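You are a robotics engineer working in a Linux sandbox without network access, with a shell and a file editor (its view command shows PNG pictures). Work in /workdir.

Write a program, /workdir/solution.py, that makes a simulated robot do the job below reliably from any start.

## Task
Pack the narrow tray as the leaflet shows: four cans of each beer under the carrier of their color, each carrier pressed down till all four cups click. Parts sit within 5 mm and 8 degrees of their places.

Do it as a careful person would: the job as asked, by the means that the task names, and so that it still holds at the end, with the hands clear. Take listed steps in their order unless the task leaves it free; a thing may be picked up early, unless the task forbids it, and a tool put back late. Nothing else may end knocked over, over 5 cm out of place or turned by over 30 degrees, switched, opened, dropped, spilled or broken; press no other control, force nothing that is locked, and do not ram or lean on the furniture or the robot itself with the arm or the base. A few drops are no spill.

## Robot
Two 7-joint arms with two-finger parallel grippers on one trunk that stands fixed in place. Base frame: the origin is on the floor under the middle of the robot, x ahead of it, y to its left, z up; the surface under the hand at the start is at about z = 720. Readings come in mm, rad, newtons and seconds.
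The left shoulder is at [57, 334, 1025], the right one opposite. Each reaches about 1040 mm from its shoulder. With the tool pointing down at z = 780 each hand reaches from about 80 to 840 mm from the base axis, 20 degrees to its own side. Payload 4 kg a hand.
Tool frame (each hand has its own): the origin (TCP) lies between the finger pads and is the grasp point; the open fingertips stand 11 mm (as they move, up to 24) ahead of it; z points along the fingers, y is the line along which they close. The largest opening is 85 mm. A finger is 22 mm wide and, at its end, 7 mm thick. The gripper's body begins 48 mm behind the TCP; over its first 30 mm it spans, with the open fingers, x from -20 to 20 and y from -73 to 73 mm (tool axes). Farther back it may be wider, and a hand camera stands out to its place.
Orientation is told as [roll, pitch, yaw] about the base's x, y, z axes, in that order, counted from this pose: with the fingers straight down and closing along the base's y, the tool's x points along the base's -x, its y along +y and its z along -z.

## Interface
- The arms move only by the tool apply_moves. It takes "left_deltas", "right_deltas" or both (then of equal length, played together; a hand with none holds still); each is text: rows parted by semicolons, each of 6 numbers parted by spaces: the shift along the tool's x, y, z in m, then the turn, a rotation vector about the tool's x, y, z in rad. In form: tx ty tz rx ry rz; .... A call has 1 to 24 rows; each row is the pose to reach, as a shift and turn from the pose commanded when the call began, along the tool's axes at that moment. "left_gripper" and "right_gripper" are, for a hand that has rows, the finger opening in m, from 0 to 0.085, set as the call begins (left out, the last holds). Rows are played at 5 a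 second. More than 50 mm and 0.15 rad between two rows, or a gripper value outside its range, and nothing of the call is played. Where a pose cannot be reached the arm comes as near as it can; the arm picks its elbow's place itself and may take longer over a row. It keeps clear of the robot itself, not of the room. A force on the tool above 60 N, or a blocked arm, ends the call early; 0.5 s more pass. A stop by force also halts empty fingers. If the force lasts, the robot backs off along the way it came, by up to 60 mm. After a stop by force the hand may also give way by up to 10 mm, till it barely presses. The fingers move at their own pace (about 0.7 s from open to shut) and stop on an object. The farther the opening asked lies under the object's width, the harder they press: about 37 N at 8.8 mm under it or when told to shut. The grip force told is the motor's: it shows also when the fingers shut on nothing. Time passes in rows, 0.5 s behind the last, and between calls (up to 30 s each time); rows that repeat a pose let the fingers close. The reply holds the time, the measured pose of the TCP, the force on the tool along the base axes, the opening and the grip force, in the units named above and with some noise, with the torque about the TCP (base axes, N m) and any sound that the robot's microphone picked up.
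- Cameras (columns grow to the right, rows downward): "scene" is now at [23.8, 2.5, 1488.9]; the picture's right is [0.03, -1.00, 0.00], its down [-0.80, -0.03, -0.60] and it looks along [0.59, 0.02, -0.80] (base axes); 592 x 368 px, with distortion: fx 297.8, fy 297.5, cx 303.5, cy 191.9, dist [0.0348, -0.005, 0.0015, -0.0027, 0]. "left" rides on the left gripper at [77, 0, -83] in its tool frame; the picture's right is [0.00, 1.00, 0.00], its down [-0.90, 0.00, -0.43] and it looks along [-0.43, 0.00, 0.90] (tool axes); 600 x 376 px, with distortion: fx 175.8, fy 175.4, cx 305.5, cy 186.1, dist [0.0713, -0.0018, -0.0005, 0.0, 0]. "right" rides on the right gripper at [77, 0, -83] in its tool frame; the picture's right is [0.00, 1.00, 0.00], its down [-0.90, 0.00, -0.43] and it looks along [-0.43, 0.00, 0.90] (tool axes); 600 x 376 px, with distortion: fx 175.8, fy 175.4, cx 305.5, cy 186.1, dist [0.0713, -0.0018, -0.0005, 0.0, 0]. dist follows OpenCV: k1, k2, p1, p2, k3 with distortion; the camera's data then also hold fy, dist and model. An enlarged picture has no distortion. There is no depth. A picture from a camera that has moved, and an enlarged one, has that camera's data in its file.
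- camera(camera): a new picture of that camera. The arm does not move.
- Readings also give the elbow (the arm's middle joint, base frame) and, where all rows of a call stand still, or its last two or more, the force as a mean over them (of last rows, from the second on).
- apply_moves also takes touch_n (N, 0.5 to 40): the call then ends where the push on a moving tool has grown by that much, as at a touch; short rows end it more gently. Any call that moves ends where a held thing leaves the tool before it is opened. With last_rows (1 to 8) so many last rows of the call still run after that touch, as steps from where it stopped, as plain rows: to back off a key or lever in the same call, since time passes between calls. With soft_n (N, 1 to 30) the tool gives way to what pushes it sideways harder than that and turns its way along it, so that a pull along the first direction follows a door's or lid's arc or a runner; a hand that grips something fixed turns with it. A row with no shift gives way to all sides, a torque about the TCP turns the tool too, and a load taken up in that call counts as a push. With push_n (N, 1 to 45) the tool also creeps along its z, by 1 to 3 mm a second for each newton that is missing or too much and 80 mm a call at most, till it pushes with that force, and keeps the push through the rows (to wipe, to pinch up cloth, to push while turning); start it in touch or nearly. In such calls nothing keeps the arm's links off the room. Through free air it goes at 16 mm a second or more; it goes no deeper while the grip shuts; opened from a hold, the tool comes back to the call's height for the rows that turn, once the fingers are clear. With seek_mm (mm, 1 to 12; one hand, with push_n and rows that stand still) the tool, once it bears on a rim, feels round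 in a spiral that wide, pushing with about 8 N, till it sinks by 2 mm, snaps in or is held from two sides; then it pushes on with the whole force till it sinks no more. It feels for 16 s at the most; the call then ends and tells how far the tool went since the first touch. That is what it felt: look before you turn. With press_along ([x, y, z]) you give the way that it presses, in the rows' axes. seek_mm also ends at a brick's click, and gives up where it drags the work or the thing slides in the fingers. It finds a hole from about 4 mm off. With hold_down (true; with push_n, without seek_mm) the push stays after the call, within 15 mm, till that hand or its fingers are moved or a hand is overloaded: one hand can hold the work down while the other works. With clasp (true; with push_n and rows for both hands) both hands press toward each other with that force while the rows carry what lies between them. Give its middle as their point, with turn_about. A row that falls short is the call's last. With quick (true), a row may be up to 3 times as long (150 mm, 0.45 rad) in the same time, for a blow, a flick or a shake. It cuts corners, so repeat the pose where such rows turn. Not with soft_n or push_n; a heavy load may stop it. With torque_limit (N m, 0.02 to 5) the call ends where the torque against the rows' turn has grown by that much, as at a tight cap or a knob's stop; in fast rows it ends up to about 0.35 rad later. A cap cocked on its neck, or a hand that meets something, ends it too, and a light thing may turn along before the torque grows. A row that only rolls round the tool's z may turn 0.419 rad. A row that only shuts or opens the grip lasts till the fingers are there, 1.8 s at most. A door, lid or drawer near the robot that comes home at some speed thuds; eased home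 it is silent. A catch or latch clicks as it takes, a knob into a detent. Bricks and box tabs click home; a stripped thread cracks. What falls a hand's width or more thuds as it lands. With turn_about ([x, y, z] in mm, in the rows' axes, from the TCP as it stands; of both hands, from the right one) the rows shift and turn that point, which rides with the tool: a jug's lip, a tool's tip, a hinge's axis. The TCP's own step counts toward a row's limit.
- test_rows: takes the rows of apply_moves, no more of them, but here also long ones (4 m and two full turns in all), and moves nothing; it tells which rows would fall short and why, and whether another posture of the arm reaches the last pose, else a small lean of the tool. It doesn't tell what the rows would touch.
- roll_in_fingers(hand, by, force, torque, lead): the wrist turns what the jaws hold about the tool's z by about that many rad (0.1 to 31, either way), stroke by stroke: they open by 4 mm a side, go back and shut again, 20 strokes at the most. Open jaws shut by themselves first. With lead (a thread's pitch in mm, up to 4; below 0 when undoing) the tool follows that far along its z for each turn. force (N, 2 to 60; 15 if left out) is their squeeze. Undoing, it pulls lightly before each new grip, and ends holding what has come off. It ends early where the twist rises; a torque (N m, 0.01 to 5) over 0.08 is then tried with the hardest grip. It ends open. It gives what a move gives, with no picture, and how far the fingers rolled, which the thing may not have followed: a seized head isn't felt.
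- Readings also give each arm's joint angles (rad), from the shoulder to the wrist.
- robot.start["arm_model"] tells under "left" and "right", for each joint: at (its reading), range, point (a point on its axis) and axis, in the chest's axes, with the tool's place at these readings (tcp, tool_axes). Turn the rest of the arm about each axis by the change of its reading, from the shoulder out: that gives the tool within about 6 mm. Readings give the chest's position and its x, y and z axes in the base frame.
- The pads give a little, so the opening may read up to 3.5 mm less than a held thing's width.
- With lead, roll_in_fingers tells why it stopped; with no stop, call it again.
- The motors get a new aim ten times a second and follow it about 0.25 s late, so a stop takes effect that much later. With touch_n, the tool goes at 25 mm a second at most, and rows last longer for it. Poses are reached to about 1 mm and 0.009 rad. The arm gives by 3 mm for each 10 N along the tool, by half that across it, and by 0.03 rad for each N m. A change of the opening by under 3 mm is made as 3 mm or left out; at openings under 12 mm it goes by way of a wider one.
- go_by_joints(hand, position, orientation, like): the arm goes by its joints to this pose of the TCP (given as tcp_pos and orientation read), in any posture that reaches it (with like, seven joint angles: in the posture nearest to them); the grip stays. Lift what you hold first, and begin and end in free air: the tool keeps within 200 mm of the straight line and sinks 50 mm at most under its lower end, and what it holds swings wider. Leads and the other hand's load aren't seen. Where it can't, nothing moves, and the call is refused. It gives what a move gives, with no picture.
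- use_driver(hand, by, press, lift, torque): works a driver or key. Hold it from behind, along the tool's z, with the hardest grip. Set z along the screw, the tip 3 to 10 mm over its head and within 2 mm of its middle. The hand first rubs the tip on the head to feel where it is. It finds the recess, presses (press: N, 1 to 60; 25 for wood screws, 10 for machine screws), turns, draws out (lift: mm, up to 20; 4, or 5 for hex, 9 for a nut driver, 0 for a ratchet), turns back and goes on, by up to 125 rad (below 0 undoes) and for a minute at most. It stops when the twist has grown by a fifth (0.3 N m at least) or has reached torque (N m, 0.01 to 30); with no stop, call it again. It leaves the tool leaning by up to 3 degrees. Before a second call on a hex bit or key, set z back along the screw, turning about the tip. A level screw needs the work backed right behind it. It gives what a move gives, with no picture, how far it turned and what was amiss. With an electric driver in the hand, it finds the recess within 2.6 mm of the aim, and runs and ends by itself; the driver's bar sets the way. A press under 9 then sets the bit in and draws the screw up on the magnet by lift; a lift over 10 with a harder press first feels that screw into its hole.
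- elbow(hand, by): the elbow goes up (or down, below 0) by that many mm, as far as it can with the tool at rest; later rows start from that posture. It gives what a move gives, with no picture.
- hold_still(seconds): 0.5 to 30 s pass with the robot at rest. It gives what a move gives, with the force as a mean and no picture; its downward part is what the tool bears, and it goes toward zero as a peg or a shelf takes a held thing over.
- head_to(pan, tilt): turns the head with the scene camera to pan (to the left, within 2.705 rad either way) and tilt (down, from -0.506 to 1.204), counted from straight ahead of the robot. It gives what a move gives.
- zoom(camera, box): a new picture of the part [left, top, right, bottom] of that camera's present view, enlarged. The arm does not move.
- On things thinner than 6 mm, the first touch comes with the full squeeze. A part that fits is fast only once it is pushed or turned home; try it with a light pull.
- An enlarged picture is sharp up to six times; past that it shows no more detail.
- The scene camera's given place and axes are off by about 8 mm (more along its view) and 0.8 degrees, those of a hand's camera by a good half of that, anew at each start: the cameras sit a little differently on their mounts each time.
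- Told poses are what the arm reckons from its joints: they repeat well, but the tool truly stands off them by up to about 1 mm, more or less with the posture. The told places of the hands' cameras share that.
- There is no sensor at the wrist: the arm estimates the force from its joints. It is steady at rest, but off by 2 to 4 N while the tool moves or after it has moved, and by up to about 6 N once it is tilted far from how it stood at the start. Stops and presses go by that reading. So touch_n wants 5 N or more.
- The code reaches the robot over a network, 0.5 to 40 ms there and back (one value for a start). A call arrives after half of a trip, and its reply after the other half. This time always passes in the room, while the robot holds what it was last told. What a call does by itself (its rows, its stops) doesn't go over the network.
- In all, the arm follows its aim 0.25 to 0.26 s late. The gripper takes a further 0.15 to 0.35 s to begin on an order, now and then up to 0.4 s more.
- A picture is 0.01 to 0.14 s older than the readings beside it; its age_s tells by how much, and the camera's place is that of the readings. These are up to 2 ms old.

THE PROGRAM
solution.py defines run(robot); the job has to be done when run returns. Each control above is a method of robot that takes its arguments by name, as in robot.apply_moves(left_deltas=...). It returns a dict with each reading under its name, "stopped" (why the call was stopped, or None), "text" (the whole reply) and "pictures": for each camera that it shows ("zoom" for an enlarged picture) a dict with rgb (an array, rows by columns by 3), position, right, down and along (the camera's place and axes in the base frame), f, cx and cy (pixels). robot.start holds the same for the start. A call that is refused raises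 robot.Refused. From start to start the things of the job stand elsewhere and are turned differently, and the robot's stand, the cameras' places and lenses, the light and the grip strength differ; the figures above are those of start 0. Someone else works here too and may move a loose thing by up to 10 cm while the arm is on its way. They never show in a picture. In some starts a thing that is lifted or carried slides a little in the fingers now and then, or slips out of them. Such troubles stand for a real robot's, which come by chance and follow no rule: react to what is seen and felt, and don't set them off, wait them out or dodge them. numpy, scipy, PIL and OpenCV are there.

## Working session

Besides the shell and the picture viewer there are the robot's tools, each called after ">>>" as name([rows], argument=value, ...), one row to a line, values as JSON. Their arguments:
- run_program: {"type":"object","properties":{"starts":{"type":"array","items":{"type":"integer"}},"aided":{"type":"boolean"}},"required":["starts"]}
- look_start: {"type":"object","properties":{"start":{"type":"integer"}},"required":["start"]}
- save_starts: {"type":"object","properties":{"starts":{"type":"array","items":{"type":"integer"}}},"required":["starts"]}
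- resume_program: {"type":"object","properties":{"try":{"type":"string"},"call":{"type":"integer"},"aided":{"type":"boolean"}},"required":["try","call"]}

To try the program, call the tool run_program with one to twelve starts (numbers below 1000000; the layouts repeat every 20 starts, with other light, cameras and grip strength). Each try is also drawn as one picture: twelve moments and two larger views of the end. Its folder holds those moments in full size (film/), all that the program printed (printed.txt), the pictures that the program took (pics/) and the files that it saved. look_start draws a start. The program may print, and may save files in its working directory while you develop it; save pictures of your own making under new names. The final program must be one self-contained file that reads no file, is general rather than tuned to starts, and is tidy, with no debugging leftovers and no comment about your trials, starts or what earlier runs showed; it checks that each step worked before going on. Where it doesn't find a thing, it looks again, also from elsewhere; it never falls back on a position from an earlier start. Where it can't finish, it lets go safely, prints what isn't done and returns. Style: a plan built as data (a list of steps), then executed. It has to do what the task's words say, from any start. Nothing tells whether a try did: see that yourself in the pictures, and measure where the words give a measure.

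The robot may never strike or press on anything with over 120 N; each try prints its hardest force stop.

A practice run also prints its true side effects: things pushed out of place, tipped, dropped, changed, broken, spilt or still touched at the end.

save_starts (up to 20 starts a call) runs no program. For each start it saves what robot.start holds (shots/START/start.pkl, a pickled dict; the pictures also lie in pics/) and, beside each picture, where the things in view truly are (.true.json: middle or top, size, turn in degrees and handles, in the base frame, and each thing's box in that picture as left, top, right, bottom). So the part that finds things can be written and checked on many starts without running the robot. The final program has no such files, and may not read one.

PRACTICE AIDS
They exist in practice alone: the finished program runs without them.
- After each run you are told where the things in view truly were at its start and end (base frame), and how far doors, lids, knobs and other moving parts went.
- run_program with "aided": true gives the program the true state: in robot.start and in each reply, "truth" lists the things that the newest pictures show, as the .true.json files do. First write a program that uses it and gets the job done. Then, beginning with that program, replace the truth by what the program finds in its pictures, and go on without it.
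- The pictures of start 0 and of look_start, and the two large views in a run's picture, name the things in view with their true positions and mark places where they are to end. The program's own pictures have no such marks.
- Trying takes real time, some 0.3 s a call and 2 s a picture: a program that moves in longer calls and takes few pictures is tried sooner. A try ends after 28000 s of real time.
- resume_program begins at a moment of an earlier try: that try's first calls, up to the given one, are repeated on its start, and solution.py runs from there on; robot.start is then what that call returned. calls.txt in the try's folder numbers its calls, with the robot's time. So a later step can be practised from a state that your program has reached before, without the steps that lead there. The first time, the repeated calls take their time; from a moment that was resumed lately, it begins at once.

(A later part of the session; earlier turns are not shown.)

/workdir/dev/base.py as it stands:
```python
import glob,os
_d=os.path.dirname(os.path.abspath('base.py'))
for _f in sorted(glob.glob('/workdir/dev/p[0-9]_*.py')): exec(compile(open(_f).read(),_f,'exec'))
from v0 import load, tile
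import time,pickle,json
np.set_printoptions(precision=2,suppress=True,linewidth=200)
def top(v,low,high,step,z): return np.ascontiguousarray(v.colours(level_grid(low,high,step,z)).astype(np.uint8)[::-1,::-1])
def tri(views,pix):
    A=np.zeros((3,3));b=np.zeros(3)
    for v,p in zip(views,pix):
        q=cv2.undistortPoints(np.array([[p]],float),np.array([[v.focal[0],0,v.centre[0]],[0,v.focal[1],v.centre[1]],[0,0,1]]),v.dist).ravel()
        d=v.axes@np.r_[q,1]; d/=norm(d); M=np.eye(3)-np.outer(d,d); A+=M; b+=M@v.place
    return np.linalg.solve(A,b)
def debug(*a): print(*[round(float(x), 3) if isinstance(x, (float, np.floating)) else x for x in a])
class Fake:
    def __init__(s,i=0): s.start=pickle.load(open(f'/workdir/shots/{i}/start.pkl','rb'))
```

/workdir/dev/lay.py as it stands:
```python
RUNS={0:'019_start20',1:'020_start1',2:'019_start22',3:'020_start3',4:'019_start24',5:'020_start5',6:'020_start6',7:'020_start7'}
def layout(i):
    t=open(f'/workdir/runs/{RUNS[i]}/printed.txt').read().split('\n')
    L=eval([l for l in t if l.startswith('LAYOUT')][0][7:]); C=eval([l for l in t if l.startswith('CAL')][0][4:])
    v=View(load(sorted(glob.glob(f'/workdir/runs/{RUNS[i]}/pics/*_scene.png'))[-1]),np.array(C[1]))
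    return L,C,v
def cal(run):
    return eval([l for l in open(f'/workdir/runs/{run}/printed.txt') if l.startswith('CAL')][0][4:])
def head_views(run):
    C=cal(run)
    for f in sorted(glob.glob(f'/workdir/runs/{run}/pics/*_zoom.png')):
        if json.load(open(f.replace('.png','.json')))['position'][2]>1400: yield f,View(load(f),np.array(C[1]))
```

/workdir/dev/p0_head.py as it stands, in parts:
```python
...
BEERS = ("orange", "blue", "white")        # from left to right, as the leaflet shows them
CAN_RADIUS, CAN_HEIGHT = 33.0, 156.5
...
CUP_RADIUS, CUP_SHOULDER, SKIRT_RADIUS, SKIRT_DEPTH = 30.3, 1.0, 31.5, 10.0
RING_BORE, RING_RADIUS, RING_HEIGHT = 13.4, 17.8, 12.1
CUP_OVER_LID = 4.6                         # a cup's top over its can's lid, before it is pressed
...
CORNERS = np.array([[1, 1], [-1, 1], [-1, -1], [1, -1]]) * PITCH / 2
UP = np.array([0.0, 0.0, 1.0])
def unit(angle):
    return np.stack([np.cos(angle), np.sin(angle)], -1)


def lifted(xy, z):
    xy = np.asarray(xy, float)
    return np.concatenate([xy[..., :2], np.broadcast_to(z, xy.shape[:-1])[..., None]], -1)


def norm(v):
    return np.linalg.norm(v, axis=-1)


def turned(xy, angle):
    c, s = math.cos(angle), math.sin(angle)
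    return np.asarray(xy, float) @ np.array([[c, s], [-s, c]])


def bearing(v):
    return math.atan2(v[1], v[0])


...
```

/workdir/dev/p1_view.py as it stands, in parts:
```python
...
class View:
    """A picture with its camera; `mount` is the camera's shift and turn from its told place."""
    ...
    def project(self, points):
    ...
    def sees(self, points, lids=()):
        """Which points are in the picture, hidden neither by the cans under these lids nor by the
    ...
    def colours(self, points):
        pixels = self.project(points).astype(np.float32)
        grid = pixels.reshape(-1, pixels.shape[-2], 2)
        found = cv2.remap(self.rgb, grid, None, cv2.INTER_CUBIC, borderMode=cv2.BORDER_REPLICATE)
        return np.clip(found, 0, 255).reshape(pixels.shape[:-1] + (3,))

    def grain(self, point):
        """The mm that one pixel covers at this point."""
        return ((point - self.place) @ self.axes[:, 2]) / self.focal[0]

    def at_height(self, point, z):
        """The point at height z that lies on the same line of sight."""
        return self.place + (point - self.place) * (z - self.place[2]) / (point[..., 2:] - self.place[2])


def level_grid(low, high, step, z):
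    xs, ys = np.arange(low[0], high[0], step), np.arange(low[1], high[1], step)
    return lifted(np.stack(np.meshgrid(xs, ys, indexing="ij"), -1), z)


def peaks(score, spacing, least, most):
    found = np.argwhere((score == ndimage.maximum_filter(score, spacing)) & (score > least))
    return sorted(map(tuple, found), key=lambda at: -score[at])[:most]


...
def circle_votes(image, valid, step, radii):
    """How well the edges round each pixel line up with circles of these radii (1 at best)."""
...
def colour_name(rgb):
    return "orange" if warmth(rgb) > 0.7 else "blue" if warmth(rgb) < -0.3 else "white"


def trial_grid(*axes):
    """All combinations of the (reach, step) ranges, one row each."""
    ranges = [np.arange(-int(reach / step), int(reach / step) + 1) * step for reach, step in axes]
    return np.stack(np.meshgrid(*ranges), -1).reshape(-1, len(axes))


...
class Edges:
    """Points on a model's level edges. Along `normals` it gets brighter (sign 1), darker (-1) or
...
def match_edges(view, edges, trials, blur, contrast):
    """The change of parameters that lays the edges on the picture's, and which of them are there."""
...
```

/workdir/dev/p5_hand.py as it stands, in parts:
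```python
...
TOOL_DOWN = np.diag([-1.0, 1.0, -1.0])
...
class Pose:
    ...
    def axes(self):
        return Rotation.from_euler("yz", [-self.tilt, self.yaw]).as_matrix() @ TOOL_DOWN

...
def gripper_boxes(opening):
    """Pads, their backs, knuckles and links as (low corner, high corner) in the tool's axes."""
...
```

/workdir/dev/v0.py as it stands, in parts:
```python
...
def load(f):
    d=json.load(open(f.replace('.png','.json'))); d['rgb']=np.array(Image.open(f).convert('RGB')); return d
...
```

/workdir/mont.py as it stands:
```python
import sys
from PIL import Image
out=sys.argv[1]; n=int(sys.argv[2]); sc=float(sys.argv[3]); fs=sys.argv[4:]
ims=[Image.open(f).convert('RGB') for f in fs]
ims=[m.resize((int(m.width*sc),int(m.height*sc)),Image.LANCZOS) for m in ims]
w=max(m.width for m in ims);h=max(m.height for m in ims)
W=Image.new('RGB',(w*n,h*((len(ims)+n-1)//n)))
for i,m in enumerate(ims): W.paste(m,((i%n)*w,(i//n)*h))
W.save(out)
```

>>> resume_program(try="021_start4", call=449)

```text
start 4: the program ran to its end; ended at 700 s after 124 calls; force stops 0; side effects: none; picture: runs/026_start4/film.png
truly, at the start (base frame, mm): 
truly, at the end (base frame, mm): narrow can tray middle [581.0, -89.0, 750.0], turned -90.0 degrees; orange can carrier middle [581.0, 44.0, 883.0], turned -89.0 degrees; blue can carrier middle [581.0, -89.0, 892.0], turned -96.0 degrees; white can carrier middle [405.0, 75.0, 751.0], turned -90.0 degrees; amber ale can middle [614.0, 78.0, 802.0], turned -7.0 degrees; amber ale can middle [547.0, 77.0, 802.0], turned -125.0 degrees; amber ale can middle [548.0, 10.0, 802.0], turned 53.0 degrees; amber ale can middle [615.0, 11.0, 802.0], turned 55.0 degrees; pale ale can middle [615.0, -55.0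, 802.0], turned -54.0 degrees; pale ale can middle [546.0, -56.0, 802.0], turned 12.0 degrees; pale ale can middle [546.0, -121.0, 802.0], turned 106.0 degrees; pale ale can middle [614.0, -121.0, 802.0], turned -86.0 degrees; wheat beer can middle [548.0, -187.0, 802.0], turned 164.0 degrees; wheat beer can middle [615.0, -188.0, 802.0], turned 108.0 degrees; wheat beer can middle [547.0, -257.0, 802.0], turned 164.0 degrees; wheat beer can middle [613.0, -253.0, 802.0], turned 47.0 degrees
88.99 779.35] 0.008 0.584
survey tray [580.22 -88.99 779.35] 0.007 0.584
survey tray [ 352.32 -116.03  779.35] -3.694 0.177
Setback while trying to look the table over: the tray isn't seen
survey carriers b[586.5 -89.9 884.3] -0.097 1.013 0.84 o[579.2  43.6 884.3] 0.014 0.998 0.84 w[404.4  74.7 751.2] 0.002 1.002 0.92
survey tray [580.22 -88.99 779.35] 0.007 0.591
survey tray [580.22 -88.99 779.35] 0.008 0.603
survey tray [ 457.22 -119.06  779.35] 0.119 0.107
Setback while trying to look the table over: the tray isn't seen
survey carriers b[586.5 -89.9 884.3] -0.098 1.013 0.85 o[579.2  43.7 884.3] 0.013 0.997 0.84 w[404.4  74.7 751.2] 0.002 1.002 0.91
survey tray [580.23 -88.98 779.35] 0.006 0.595
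survey tray [580.23 -88.99 779.35] 0.007 0.591
survey tray [ 342.63 -110.45  779.35] 0.174 0.137
Setback while trying to look the table over: the tray isn't seen
survey carriers b[586.5 -89.9 884.3] -0.098 1.013 0.84 o[579.2  43.7 884.3] 0.014 0.998 0.84 w[404.4  74.7 751.2] 0.002 1.002 0.91
survey tray [580.22 -88.98 779.35] 0.008 0.595
survey tray [580.22 -88.99 779.35] 0.008 0.595
survey tray [ 342.44 -110.7   779.35] 0.306 0.176
Setback while trying to look the table over: the tray isn't seen
survey carriers o[579.3  43.6 884.3] 0.014 0.998 0.85 b[586.4 -89.9 884.3] -0.099 1.013 0.83 w[404.4  74.7 751.2] 0.002 1.002 0.92
survey tray [580.22 -88.99 779.35] 0.008 0.603
survey tray [580.21 -88.98 779.35] 0.007 0.588
survey tray [ 342.63 -118.52  779.35] 0.202 0.167
Setback while trying to look the table over: the tray isn't seen
survey carriers o[579.2  43.6 884.3] 0.014 0.998 0.85 b[586.5 -89.9 884.3] -0.098 1.013 0.84 w[404.4  74.7 751.2] 0.002 1.002 0.92
survey tray [580.22 -88.99 779.35] 0.008 0.603
survey tray [580.22 -88.99 779.35] 0.01 0.595
survey tray [ 342.66 -118.17  779.35] 0.181 0.186
Setback while trying to look the table over: the tray isn't seen
['look the table over', 'have all twelve cans standing', 'stand two orange cans in column 1 of the tray', 'stand two orange cans in column 2 of the tray', 'stand two blue cans in column 3 of the tray', 'stand two blue cans in column 4 of the tray', 'stand two white cans in column 5 of the tray', 'stand two white cans in column 6 of the tray', 'lay the orange carrier on its cans', 'press the orange carrier till its four cups click', 'lay the blue carrier on its cans', 'press the blue carrier till its four cups click', 'lay the white carrier on its cans', 'press the white carrier till its four cups click']
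```

```bash
cd /workdir/runs/026_start4; cut -c1-220 printed.txt | head -48; ls pics | head -40
```

```text
survey carriers w[404.4  74.7 751.2] 0.003 1.002 0.92 b[ 405.4 -254.6  751.2] 0.003 0.998 0.86 o[405.  -89.7 751.2] 0.004 0.996 0.78
survey tray [579.73 -88.94 779.35] 0.168 0.849
  packed o[1. 1.] o[-0.   0.1] o[0.5 0.9] o[ 0.3 -1. ] b[2.2 0.5] b[ 0.2 -0.2] b[0.2 1.2] b[0.7 1. ] w[1.9 2.4] w[1.9 1.6] w[-0.1  2.8] w[ 1.4 -0.9]
lay left orange [405.01 -89.69 751.15] [579.75  45.34 884.25] [0.   0.51 0.  ] t 547.3
 sighted [-1.01 -0.31 -0.17] -0.001 0.803
 laid True [-0.45 -0.34  0.63] [0. 0.]
survey carriers o[579.1  45.7 884.3] 0.012 1.001 0.88 w[404.4  74.7 751.2] 0.002 1.002 0.92 b[ 405.4 -254.6  751.2] 0.003 0.998 0.87
survey tray [579.8  -88.92 779.35] 0.142 0.731
  packed b[2.2 0.5] b[ 0.3 -0.2] b[0.2 1.2] b[0.7 1. ] w[1.9 2.4] w[1.9 1.6] w[-0.1  2.8] w[ 1.4 -0.9]
press left orange [0. 0.] t 572.9
  REPLY t=586.1 heard: snap
  cup 28.0 [ 0.39 -0.39  1.1 ] [ 1.59 -0.39  0.3 ] 1
  REPLY t=593.5 heard: snap
  cup 28.0 [-0.01 -0.69  1.1 ] [ 1.09 -0.49  0.1 ] 2
  REPLY t=601.3 heard: snap, snap
  cup 28.0 [ 0.69 -0.69  0.9 ] [ 0.69 -1.89 -0.2 ] 4
  cup 28.0 [ 0.39  0.01 -0.1 ] [ 0.79  0.01 -0.1 ] 4
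survey carriers o[579.3  43.7 884.3] 0.015 0.998 0.87 w[404.4  74.7 751.2] 0.002 1.002 0.92 b[ 405.4 -254.5  751.2] 0.003 0.997 0.87
survey tray [580.17 -89.24 779.35] 0.089 0.765
  packed b[2.5 0.1] b[ 0.6 -0.5] b[0.6 0.9] b[1.1 0.6] w[2.2 2.1] w[2.2 1.2] w[0.2 2.5] w[ 1.6 -1.2]
lay right blue [ 405.43 -254.55  751.15] [580.91 -88.61 884.25] [ 0.   -0.25  0.  ] t 547.3
 sighted [-0.04 -0.88 -0.37] -0.001 0.806
lag [-0.01  0.11 -3.55] 3.553
lag [-0.41 -0.89 -3.05] 3.206
lag [ 0.18 -0.5  -2.85] 2.901
lag [-0.13 -0.31 -2.65] 2.674
lag [-0.55 -1.02 -2.85] 3.079
 laid True [ 0.23 -0.39  8.73] [0. 0.]
lag [1.   1.2  2.65] 3.072
survey carriers o[579.3  43.7 884.3] 0.014 0.998 0.85 b[586.5 -89.8 884.3] -0.098 1.013 0.85 w[404.4  74.7 751.2] 0.003 1.002 0.92
survey tray [580.22 -88.98 779.35] 0.006 0.603
survey tray [580.21 -88.98 779.35] 0.012 0.591
survey tray [ 460.2  -110.62  779.35] 0.116 0.078
Setback while trying to lay the blue carrier on its cans: the tray isn't seen
survey carriers o[579.2  43.6 884.3] 0.014 0.997 0.85 b[586.5 -89.9 884.3] -0.098 1.013 0.84 w[404.4  74.7 751.2] 0.002 1.002 0.92
survey tray [580.22 -88.99 779.35] 0.008 0.584
survey tray [580.22 -88.99 779.35] 0.007 0.584
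survey tray [ 352.32 -116.03  779.35] -3.694 0.177
Setback while trying to look the table over: the tray isn't seen
survey carriers b[586.5 -89.9 884.3] -0.097 1.013 0.84 o[579.2  43.6 884.3] 0.014 0.998 0.84 w[404.4  74.7 751.2] 0.002 1.002 0.92
survey tray [580.22 -88.99 779.35] 0.007 0.591
survey tray [580.22 -88.99 779.35] 0.008 0.603
survey tray [ 457.22 -119.06  779.35] 0.119 0.107
Setback while trying to look the table over: the tray isn't seen
survey carriers b[586.5 -89.9 884.3] -0.098 1.013 0.85 o[579.2  43.7 884.3] 0.013 0.997 0.84 w[404.4  74.7 751.2] 0.002 1.002 0.91
survey tray [580.23 -88.98 779.35] 0.006 0.595
survey tray [580.23 -88.99 779.35] 0.007 0.591
survey tray [ 342.63 -110.45  779.35] 0.174 0.137
495_scene.json
495_scene.png
496_zoom.json
496_zoom.png
497_zoom.json
497_zoom.png
498_zoom.json
498_zoom.png
501_zoom.json
501_zoom.png
512_zoom.json
512_zoom.png
513_zoom.json
513_zoom.png
514_zoom.json
514_zoom.png
538_zoom.json
538_zoom.png
539_zoom.json
539_zoom.png
540_zoom.json
540_zoom.png
543_zoom.json
543_zoom.png
564_zoom.json
564_zoom.png
565_zoom.json
565_zoom.png
566_zoom.json
566_zoom.png
567_zoom.json
567_zoom.png
568_zoom.json
568_zoom.png
569_zoom.json
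569_zoom.png
570_zoom.json
570_zoom.png
571_zoom.json
571_zoom.png
```

```bash
cd /workdir/runs/026_start4; sed -n 490,525p calls.txt; grep -h "stopped" /workdir/runs/*/printed.txt | cut -c1-420 | sed 's/[0-9.-]\+/N/g' | sort | uniq -c | sort -rn | head; python3 /workdir/mont.py /tmp/m.png 2 1.0 pics/543_zoom.png pics/564_zoom.png pics/566_zoom.png pics/501_zoom.png
```

```text
490 614.5 s apply_moves
491 614.5 s zoom
492 615.5 s zoom
493 616.6 s zoom
494 617.2 s test_rows
495 619.9 s apply_moves
496 620.0 s zoom
497 621.2 s apply_moves
498 622.9 s apply_moves
499 625.0 s apply_moves
500 628.4 s apply_moves
501 629.7 s apply_moves
502 630.6 s apply_moves
503 631.9 s apply_moves
504 632.9 s apply_moves
505 634.2 s apply_moves
506 635.1 s apply_moves
507 636.4 s apply_moves
508 637.3 s apply_moves
509 638.6 s apply_moves
510 640.6 s apply_moves
511 642.6 s apply_moves
512 643.9 s apply_moves
513 643.9 s test_rows
514 647.4 s apply_moves
515 649.4 s apply_moves
516 649.5 s zoom
517 650.3 s zoom
518 651.3 s zoom
519 651.8 s zoom
520 652.2 s zoom
521 652.7 s zoom
522 654.9 s zoom
523 655.9 s zoom
524 656.3 s zoom
525 657.1 s zoom
      6 SETBACK the right hand was stopped: stopped in row N (right hand): the held thing left the tool; the commanded pose is now the measured one
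      5   REPLY t=N stopped in row N (right hand): the held thing left the tool; the commanded pose is now the measured one
      4 SETBACK the left hand was stopped: stopped in row N (left hand): the held thing left the tool; the commanded pose is now the measured one
      4   REPLY t=N stopped in row N (left hand): the held thing left the tool; the commanded pose is now the measured one
      2 the right hand was stopped: stopped in row N (right hand): the held thing left the tool; the commanded pose is now the measured one
      2   REPLY t=N heard: thud, thud | stopped in row N (right hand): the held thing left the tool; the commanded pose is now the measured one
      2   REPLY t=N heard: thud | stopped in row N (right hand): the held thing left the tool; the commanded pose is now the measured one
      1 {'stopped': None, 'text': 'left hand would fall short: row N, N (row N: joint N, N at its end (N is at the shoulder); short by N mm and N rad; another posture of the arm reaches the last pose)', 'left hand would fall short': 'row N, N (row N: joint N, N at its end (N is at the shoulder); short by N mm and N rad; another posture of the arm reaches the last pose)', 'truth': [], 'pictures': {}}
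      1 {'stopped': None, 'text': 'left hand would fall short: row N (row N: joint N at its end (N is at the shoulder); short by N mm and N rad; no clear posture reaches the last pose from here; it does with the tool turned by [N, N, N] rad about the base axes)', 'left hand would fall short': 'row N (row N: joint N at its end (N is at the shoulder); short by N mm and N rad; no clear posture reache
      1 {'stopped': None, 'text': 'every row is in reach', 'every row is in reach': '', 'truth': [], 'pictures': {}}
```

View /tmp/m.png

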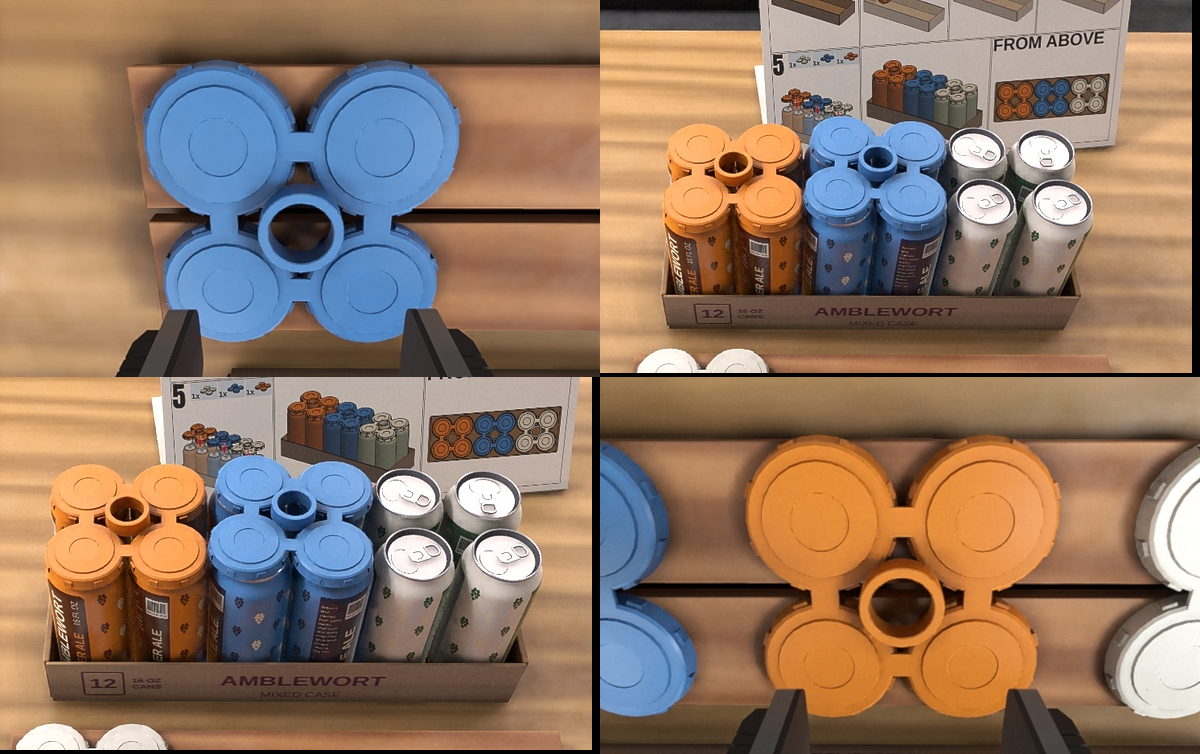

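```bash
cd /workdir/runs/022_start4; ls pics | grep png; cut -c1-330 printed.txt | head -50; python3 /workdir/mont.py /tmp/m.png 2 1.0 $(ls pics/*.png | sed -n 2,9p)
```

```text
494_scene.png
495_zoom.png
496_zoom.png
497_zoom.png
498_zoom.png
501_zoom.png
503_zoom.png
506_zoom.png
512_zoom.png
513_zoom.png
515_zoom.png
521_zoom.png
525_zoom.png
526_zoom.png
survey tray [579.76 -88.93 779.35] 0.17 0.844
  packed o[1. 1.] o[-0.   0.1] o[0.5 0.9] o[ 0.3 -1. ] b[2.2 0.5] b[ 0.2 -0.1] b[0.2 1.2] b[0.7 1. ] w[1.9 2.5] w[1.9 1.6] w[-0.1  2.8] w[ 1.4 -0.9]
survey cans 12 
[Carrier(centre=array([403.53,  74.32, 751.15]), yaw=np.float64(0.001383284406612018), scale=np.float64(1.0107647506503517), share=np.float64(0.8452380952380952), colour='white'), Carrier(centre=array([ 404.51, -254.28,  751.15]), yaw=np.float64(0.0031799681864306184), scale=np.float64(1.0095605014028688), share=np.float64(0.805
hover Carrier(centre=array([403.48, -90.11, 751.15]), yaw=np.float64(0.0021397292651563903), scale=np.float64(1.0097070545714273), share=np.float64(0.6133333333333333), colour='orange')
near Carrier(centre=array([402.98, -90.46, 751.15]), yaw=np.float64(0.0026415942595912666), scale=np.float64(1.0060083333527785), share=np.float64(0.6617647058823529), colour='orange')
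touch False [403.4 -90.1 776.8]
grip 35.6 41.9
gripped Carrier(centre=array([402.75, -90.06, 751.15]), yaw=np.float64(-0.0008764200040133521), scale=np.float64(1.0036239540052103), share=np.float64(0.6276595744680851), colour='orange')
held Frame(centre=array([579.55,  45.5 , 918.95]), yaw=np.float64(0.0029670597283903604)) Carrier(centre=array([579.98,  45.56, 918.95]), yaw=np.float64(0.0020878664143272486), scale=np.float64(1.0000019592643805), share=np.float64(0.6117021276595744), colour='orange')
touch True [-1.39 -0.35  5.4 ] [-2.7 -0.2  1.7]
push 10 [-0.29 -0.7   5.  ] [-3.6 -0.1 10.6]
push 20 [-0.06 -1.25  4.89] [-5.   2.  20.7]
push 30 [ 0.47 -1.21  2.79] [-5.3  1.  29. ]
push 42 [ 1.22 -1.51  2.49] [-7.7  3.3 42.3]
short [  0.28  -0.2  -27.4 ] -0.002 0.002 [-0. -0.  0.] [ 0.12  0.93 -1.01  1.01  0.75  1.52  2.22]
```

View /tmp/m.png

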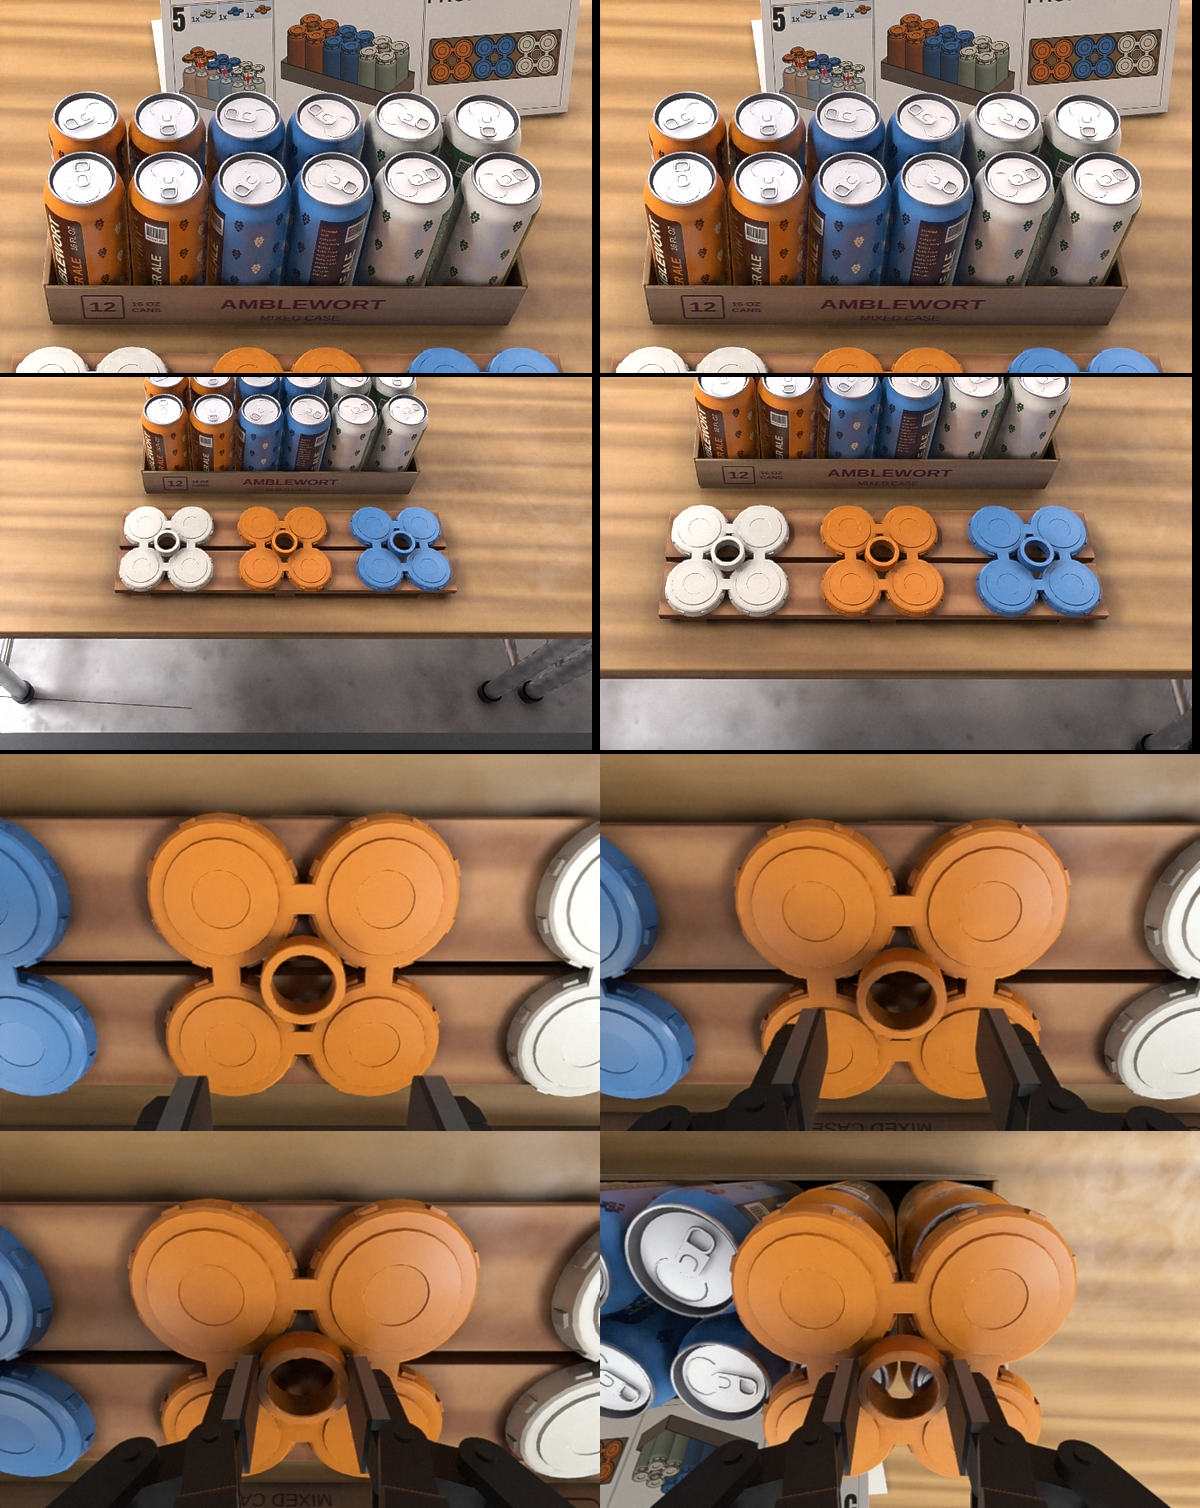

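```bash
cd /workdir/dev; cp p4_carrier.py old/p4_carrier_level.py; cat > p4_carrier.py <<'E'


# ---------------------------------------------------------------- carriers

@dataclass
class Carrier:
    """`centre` lies in the plane of the cups' tops; the last of the `axes` points up the grip ring."""
    centre: np.ndarray
    axes: np.ndarray
    share: float = 0.0
    colour: str = ""

    @property
    def yaw(self):
        return bearing(self.axes[:2, 0] + [self.axes[1, 1], -self.axes[0, 1]])

    @property
    def lean(self):
        return math.acos(min(self.axes[2, 2], 1.0))

    def to_base(self, points):
        return self.centre + points @ self.axes.T

    def nudged(self, shift=0.0, turn=0.0):
        return replace(self, centre=self.centre + shift, axes=Rotation.from_rotvec(turn + 0 * UP).as_matrix() @ self.axes)


def level_carrier(centre, yaw):
    return Carrier(np.array(centre, float), np.eye(3)).nudged(turn=yaw * UP)


def carrier_edges(view, carrier):
    """The outline of the four cups, the bore of the grip ring and, from close by, the groove on each
    cup. The parameters are shifts along x, y and the line of sight, and turns about x, y and z."""
    ways, parts = lifted(unit(np.linspace(0, 2 * math.pi, 72, endpoint=False)), 0.0), []
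    eye = (view.place - carrier.centre) @ carrier.axes
    for corner in lifted(CORNERS, 0.0):
        normals = ways[ways @ corner / norm(corner) > -0.35]
        slope = ((eye - corner - normals * CUP_RADIUS) * normals).sum(1, keepdims=True) / max(eye[2], 1.0)
        skirt = SKIRT_RADIUS + SKIRT_DEPTH * slope > CUP_RADIUS + CUP_SHOULDER * slope
        parts.append((corner + np.where(skirt, normals * SKIRT_RADIUS - SKIRT_DEPTH * UP,
                                        normals * CUP_RADIUS - CUP_SHOULDER * UP), normals, np.zeros(len(normals))))
        if eye[2] < 250:
            parts.append((corner + ways[::2] * GROOVE_RADIUS, ways[::2], np.ones(len(ways) // 2)))
    parts.append((ways * RING_BORE + RING_HEIGHT * UP, ways, np.ones(len(ways))))
    own, normals, signs = (np.concatenate(part) for part in zip(*parts))
    points = carrier.to_base(own)
    rays = points - view.place

    def apparent(motion):
        return motion[..., :2] - motion[..., 2:] * rays[:, :2] / rays[:, 2:]

    normals = turned(apparent(np.cross(UP, normals) @ carrier.axes.T), -math.pi / 2)
    normals /= norm(normals)[:, None]
    motions = [*np.eye(3)[:2], (view.place - carrier.centre) / 70]
    motions += [np.cross(axis, points - carrier.centre) / 50 for axis in np.eye(3)]
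    design = np.stack([(apparent(motion) * normals).sum(1) for motion in motions], 1)
    return Edges(points, normals, signs, design, np.ones(len(points), bool))


def fit_carrier(view, guess, lids=(), search=4.0):
    """The carrier near `guess`, or None."""
    carrier, blur, step = guess, max(0.6, 0.9 * view.grain(guess.centre)), max(1.0, search / 5)
    coarse = trial_grid((search, step), (search, step), (3, 1.5), (0, 1), (0, 1), (search, step))
    for trials in (coarse, *[trial_grid(*[(size, size)] * 6) for size in (2.0, 1.5, 1.0)], np.zeros((1, 6))):
        edges = carrier_edges(view, carrier)
        edges.visible = view.sees(edges.points, lids)
        change, found = match_edges(view, edges, trials, blur, 0.015)
        carrier = carrier.nudged([*change[:2], 0] + (view.place - carrier.centre) * change[2] / 70, change[3:] / 50)
        carrier.share = found.sum() / max(edges.visible.sum(), 80)
        if carrier.share < 0.25 or carrier.lean > 0.9:
            return None
    tops = carrier.to_base(lifted(CORNERS[:, None] * np.array([[0.8], [1.0], [1.3]]), 0.0))
    names = [colour_name(np.median(view.colours(cup), 0)) for cup in tops if view.sees(cup, lids).sum() > 1]
    carrier.colour = max(BEERS, key=names.count)
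    return carrier if carrier.share > 0.58 and names.count(carrier.colour) > 0.7 * len(names) else None


def best_carrier(view, guesses, lids, search):
    """The best fit from any of the guesses, or None; a good one ends the search."""
    best = None
    for guess in guesses:
        carrier = fit_carrier(view, guess, lids, search)
        if carrier and (not best or carrier.share > best.share):
            best = carrier
        if best and best.share > 0.75:
            break
    return best


def find_carriers(view, low, high, z, lids, leans=(0.0,)):
    """All carriers that the view shows within a box of the table, with their cups near height z and
    leaning by about one of the angles."""
    step = 1.5
    grid = level_grid(low, high, step, z)
    valid = view.sees(grid.reshape(-1, 3), lids).reshape(grid.shape[:2]).astype(np.float32)
    votes = circle_votes(view.colours(grid), valid, step, (27.0, 32.0))
    votes = ndimage.gaussian_filter(ndimage.maximum_filter(votes, 3), 1.0)
    middle, padded = lifted((np.array(low) + high) / 2, z), np.pad(votes, 60)
    poses = [level_carrier(middle, yaw).nudged(turn=lifted(lean * unit(way), 0.0))
             for lean in leans for way in np.arange(8 if lean else 1) * math.pi / 4
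             for yaw in np.radians(np.arange(-45, 45, 4.5))]
    best, which = np.zeros(votes.shape), np.zeros(votes.shape, int)
    for index, pose in enumerate(poses):
        cells = np.rint((view.at_height(pose.to_base(lifted(CORNERS, 0.0)), z) - middle)[:, :2] / step).astype(int) + 60
        score = np.mean([padded[i:i + votes.shape[0], j:j + votes.shape[1]] for i, j in cells], 0)
        best, which = np.maximum(best, score), np.where(score > best, index, which)
    fits = [fit_carrier(view, replace(poses[which[at]], centre=grid[at]), lids, 6.0) for at in peaks(best, 21, 0.13, 10)]
    return [carrier for carrier in fits if carrier]
E
sed -i 's/^RING_BORE, RING_RADIUS, RING_HEIGHT = 13.4, 17.8, 12.1/GROOVE_RADIUS, RING_BORE, RING_RADIUS, RING_HEIGHT = 24.0, 13.4, 17.8, 12.1/' p0_head.py
cat > t29.py <<'E'
exec(open('base.py').read()); exec(open('lay.py').read())
C=cal('021_start4')
def hv(f,m,w):
    v=View(load('/workdir/runs/'+f),np.array(m)); v.gripper=(v.told_place+[77,0,-83],TOOL_DOWN,gripper_boxes(w)); return v
cases=[(hv('022_start4/pics/501_zoom.png',C[2][0],52),(404.5,-90,751.1)),(hv('022_start4/pics/503_zoom.png',C[2][0],52),(404.5,-90,751.1)),(hv('022_start4/pics/506_zoom.png',C[2][0],35.6),(404.5,-90,751.1)),(hv('022_start4/pics/512_zoom.png',C[2][0],35.6),(580,45.5,919)),(hv('026_start4/pics/543_zoom.png',C[2][1],54),(405.4,-254.5,751.1))]
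def show(c): return c and (c.colour,c.centre,round(math.degrees(c.yaw),2),np.degrees(c.axes[:2,2]),round(c.share,2))
for GROOVE_RADIUS in (22.5,23,23.5,24,24.5):
    print(GROOVE_RADIUS)
    for v,c in cases:
        t=time.time(); print('  ',show(fit_carrier(v,level_carrier(c,0.0),(),6.0)),round(time.time()-t,2))
mid=np.array([580.,-89.]); z=C[0]+CAN_HEIGHT+3+4.6
for f,zz,lo,hi in (('025_start4/pics/563',z,mid-(130,260),mid+(130,260)),('026_start4/pics/564',z,mid-(130,260),mid+(130,260)),('026_start4/pics/496',751.1,mid - (350, 400), mid + (-20, 400))):
    v=View(load(f'/workdir/runs/{f}_zoom.png'),np.array(C[1]))
    for leans in ((0,),(0.17,0.34)):
        t=time.time(); print([show(c) for c in find_carriers(v,lo,hi,zz,[],leans)],time.time()-t)
E
python3 t29.py
```

```text
22.5
   None 0.24
   None 0.11
   None 0.1
   None 0.1
   None 0.11
23
   None 0.12
   ('orange', array([403.71, -90.41, 751.07]), 0.31, array([ 0.01, -0.37]), np.float64(0.58)) 0.09
   ('orange', array([403.74, -89.9 , 750.99]), 0.35, array([-0.2 , -0.49]), np.float64(0.58)) 0.1
   None 0.1
   None 0.12
23.5
   ('orange', array([403.86, -90.14, 751.32]), 0.12, array([0.15, 0.15]), np.float64(0.62)) 0.1
   ('orange', array([403.87, -90.39, 750.84]), 0.29, array([-0.03, -0.33]), np.float64(0.66)) 0.09
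   ('orange', array([403.89, -89.89, 750.83]), 0.31, array([-0.18, -0.44]), np.float64(0.62)) 0.09
   None 0.09
   ('blue', array([ 405.28, -255.51,  750.87]), 0.03, array([-0.12,  0.37]), np.float64(0.64)) 0.11
24
   ('orange', array([404.14, -90.15, 750.86]), 0.14, array([0.08, 0.11]), np.float64(0.7)) 0.12
   ('orange', array([404.14, -90.4 , 750.52]), 0.25, array([-0.08, -0.23]), np.float64(0.68)) 0.1
   ('orange', array([404.09, -89.9 , 750.63]), 0.29, array([-0.18, -0.39]), np.float64(0.63)) 0.09
   ('orange', array([580.95,  45.7 , 918.64]), 0.13, array([0.1 , 0.11]), np.float64(0.63)) 0.1
   ('blue', array([ 405.6 , -255.47,  750.32]), 0.06, array([-0.21,  0.24]), np.float64(0.7)) 0.13
24.5
   ('orange', array([404.76, -90.11, 749.87]), 0.21, array([-0.12,  0.01]), np.float64(0.69)) 0.15
   ('orange', array([404.2 , -90.38, 750.45]), 0.3, array([-0.09, -0.32]), np.float64(0.62)) 0.11
   ('orange', array([404.02, -89.9 , 750.7 ]), 0.33, array([-0.2 , -0.47]), np.float64(0.59)) 0.1
   None 0.1
   ('blue', array([ 405.99, -255.42,  749.74]), 0.12, array([-0.34,  0.1 ]), np.float64(0.69)) 0.11
[('blue', array([578.39, -88.56, 885.84]), -0.09, array([ 0.13, -0.01]), np.float64(0.84)), ('orange', array([580.6 ,  43.39, 882.86]), 0.75, array([-0.03, -0.03]), np.float64(0.88))] 0.7904782295227051
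[('orange', array([580.55,  43.39, 882.91]), 0.75, array([-0.03, -0.02]), np.float64(0.87))] 0.965343713760376
[('blue', array([579.08, -88.62, 892.21]), -5.68, array([0.13, 0.08]), np.float64(0.85)), ('orange', array([580.69,  43.85, 882.69]), 0.83, array([-0.04, -0.06]), np.float64(0.85))] 0.8213860988616943
[('blue', array([579.07, -88.62, 892.21]), -5.71, array([0.16, 0.1 ]), np.float64(0.85)), ('orange', array([581.32,  43.89, 882.02]), 0.96, array([-0.03, -0.14]), np.float64(0.82))] 0.926896333694458
[] 0.514594316482544
[] 0.9151499271392822
```

```bash
cd /workdir/dev; cat > t30.py <<'E'
exec(open('t29.py').read().split("for GROOVE")[0])
for k in (0,3,4):
    v,c=cases[k]; car=fit_carrier(v,level_carrier(c,0.0),(),6.0)
    rs=np.arange(20,33,0.4)
    for corner in CORNERS[[0,3]]:
      for a in (0,1.57,3.14):
        ang=a+np.linspace(-.3,.3,15)
        p=car.to_base(lifted(corner+unit(ang)[:,None]*rs[None,:,None],0.0))
        print(k,a,v.colours(p).mean((0,2)).round().astype(int))
print(rs)
ims=[]
for k in (0,3):
    v,c=cases[k]; car=fit_carrier(v,level_carrier(c,0.0),(),6.0); e=carrier_edges(v,car); e.visible=v.sees(e.points)
    _,found=match_edges(v,e,np.zeros((1,6)),0.6,0.015)
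    im=cv2.resize(v.rgb.astype(np.uint8),None,fx=2,fy=2)
    for p,f,vis in zip(v.project(e.points),found,e.visible):
        if vis: cv2.circle(im,(int(p[0]*2+1),int(p[1]*2+1)),2,(0,255,0) if f else (255,0,255),-1)
    ims.append(im)
cv2.imwrite('/tmp/m.png',np.vstack(ims)[...,::-1])
E
python3 t30.py
```

```text
0 0 [129 129 129 129 129 128 128 129 129 129 125 121 120 122 124 125 125 125 124 123 123 125 126 120 103  87  83  83  83  83  82  82  81]
0 1.57 [146 146 145 145 145 145 145 145 139 136 134 135 136 137 138 139 140 141 142 142 142 143 145 146 131 107  96  98 100 101 102 103 105]
0 3.14 [144 144 144 144 147 149 130  90  73  87 122 139 136 136 138 140 141 141 142 143 144 144 139 131 129 130 128 118 111 112 113 113 109]
0 0 [125 125 125 125 125 125 124 124 124 124 120 116 116 118 119 119 119 119 119 118 119 121 122 116  98  82  79  79  78  77  76  76  75]
0 1.57 [133 132 132 132 132 132 133 130 121 115 118 123 124 124 124 126 127 127 127 127 128 128 128 128 128 127 120 111 109 107 101  97  96]
0 3.14 [136 136 137 137 139 142 123  83  67  82 115 130 128 126 128 129 129 129 130 130 131 130 125 116 114 115 114 104  97  99 100  99  95]
3 0 [ 51  53  56  58  60  62  64  66  68  69  71  73  75  75  75  76  81  91 101 105 105 105 105 105 107 108 110 112 112 112 112 112 112]
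3 1.57 [ 72  76  79  84  90  95 100 104 108 112 116 120 124 126 127 129 130 132 132 132 133 135 136 139 135 128 126 128 129 129 129 130 131]
3 3.14 [51 50 49 48 47 48 50 52 52 55 59 61 63 66 70 72 72 74 76 76 78 79 77 75 76 78 81 81 77 77 82 85 86]
3 0 [34 33 34 34 35 36 36 37 38 39 40 40 41 42 42 42 42 43 48 54 61 64 65 65 65 65 66 67 68 69 70 71 72]
3 1.57 [149 149 149 150 150 150 150 147 136 127 129 135 138 140 141 141 142 143 144 144 144 144 144 145 147 147 144 143 146 148 148 148 147]
3 3.14 [44 47 49 50 53 52 46 41 41 46 55 60 60 60 60 62 62 63 63 64 65 65 62 59 58 59 61 60 57 57 59 61 61]
4 0 [140 140 140 140 140 141 141 141 142 143 139 135 134 136 138 138 138 139 139 139 139 140 140 128 103  84  79  78  76  75  75  74  73]
4 1.57 [145 145 145 145 145 145 145 146 142 138 135 134 135 136 138 139 140 140 141 142 143 143 143 144 135 119 111 110 110 112 114 116 117]
4 3.14 [145 145 145 144 147 153 125  80  68  84 123 145 140 138 140 141 141 142 142 142 144 145 140 130 128 129 129 118 109 110 112 111 108]
4 0 [163 163 163 164 164 164 164 164 165 165 160 154 154 156 157 157 158 158 158 157 157 160 165 156 129 110 109 109 109 109 109 110 109]
4 1.57 [148 148 148 147 147 147 149 150 135 115 119 131 133 134 136 138 140 140 141 141 141 141 140 140 140 139 132 121 119 120 114 112 111]
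4 3.14 [149 149 149 149 150 158 132  84  63  78 118 142 138 136 138 139 140 140 140 140 141 142 136 124 120 121 120 111 103 106 106 105 100]
[20.  20.4 20.8 21.2 21.6 22.  22.4 22.8 23.2 23.6 24.  24.4 24.8 25.2 25.6 26.  26.4 26.8 27.2 27.6 28.  28.4 28.8 29.2 29.6 30.  30.4 30.8 31.2 31.6 32.  32.4 32.8]
```

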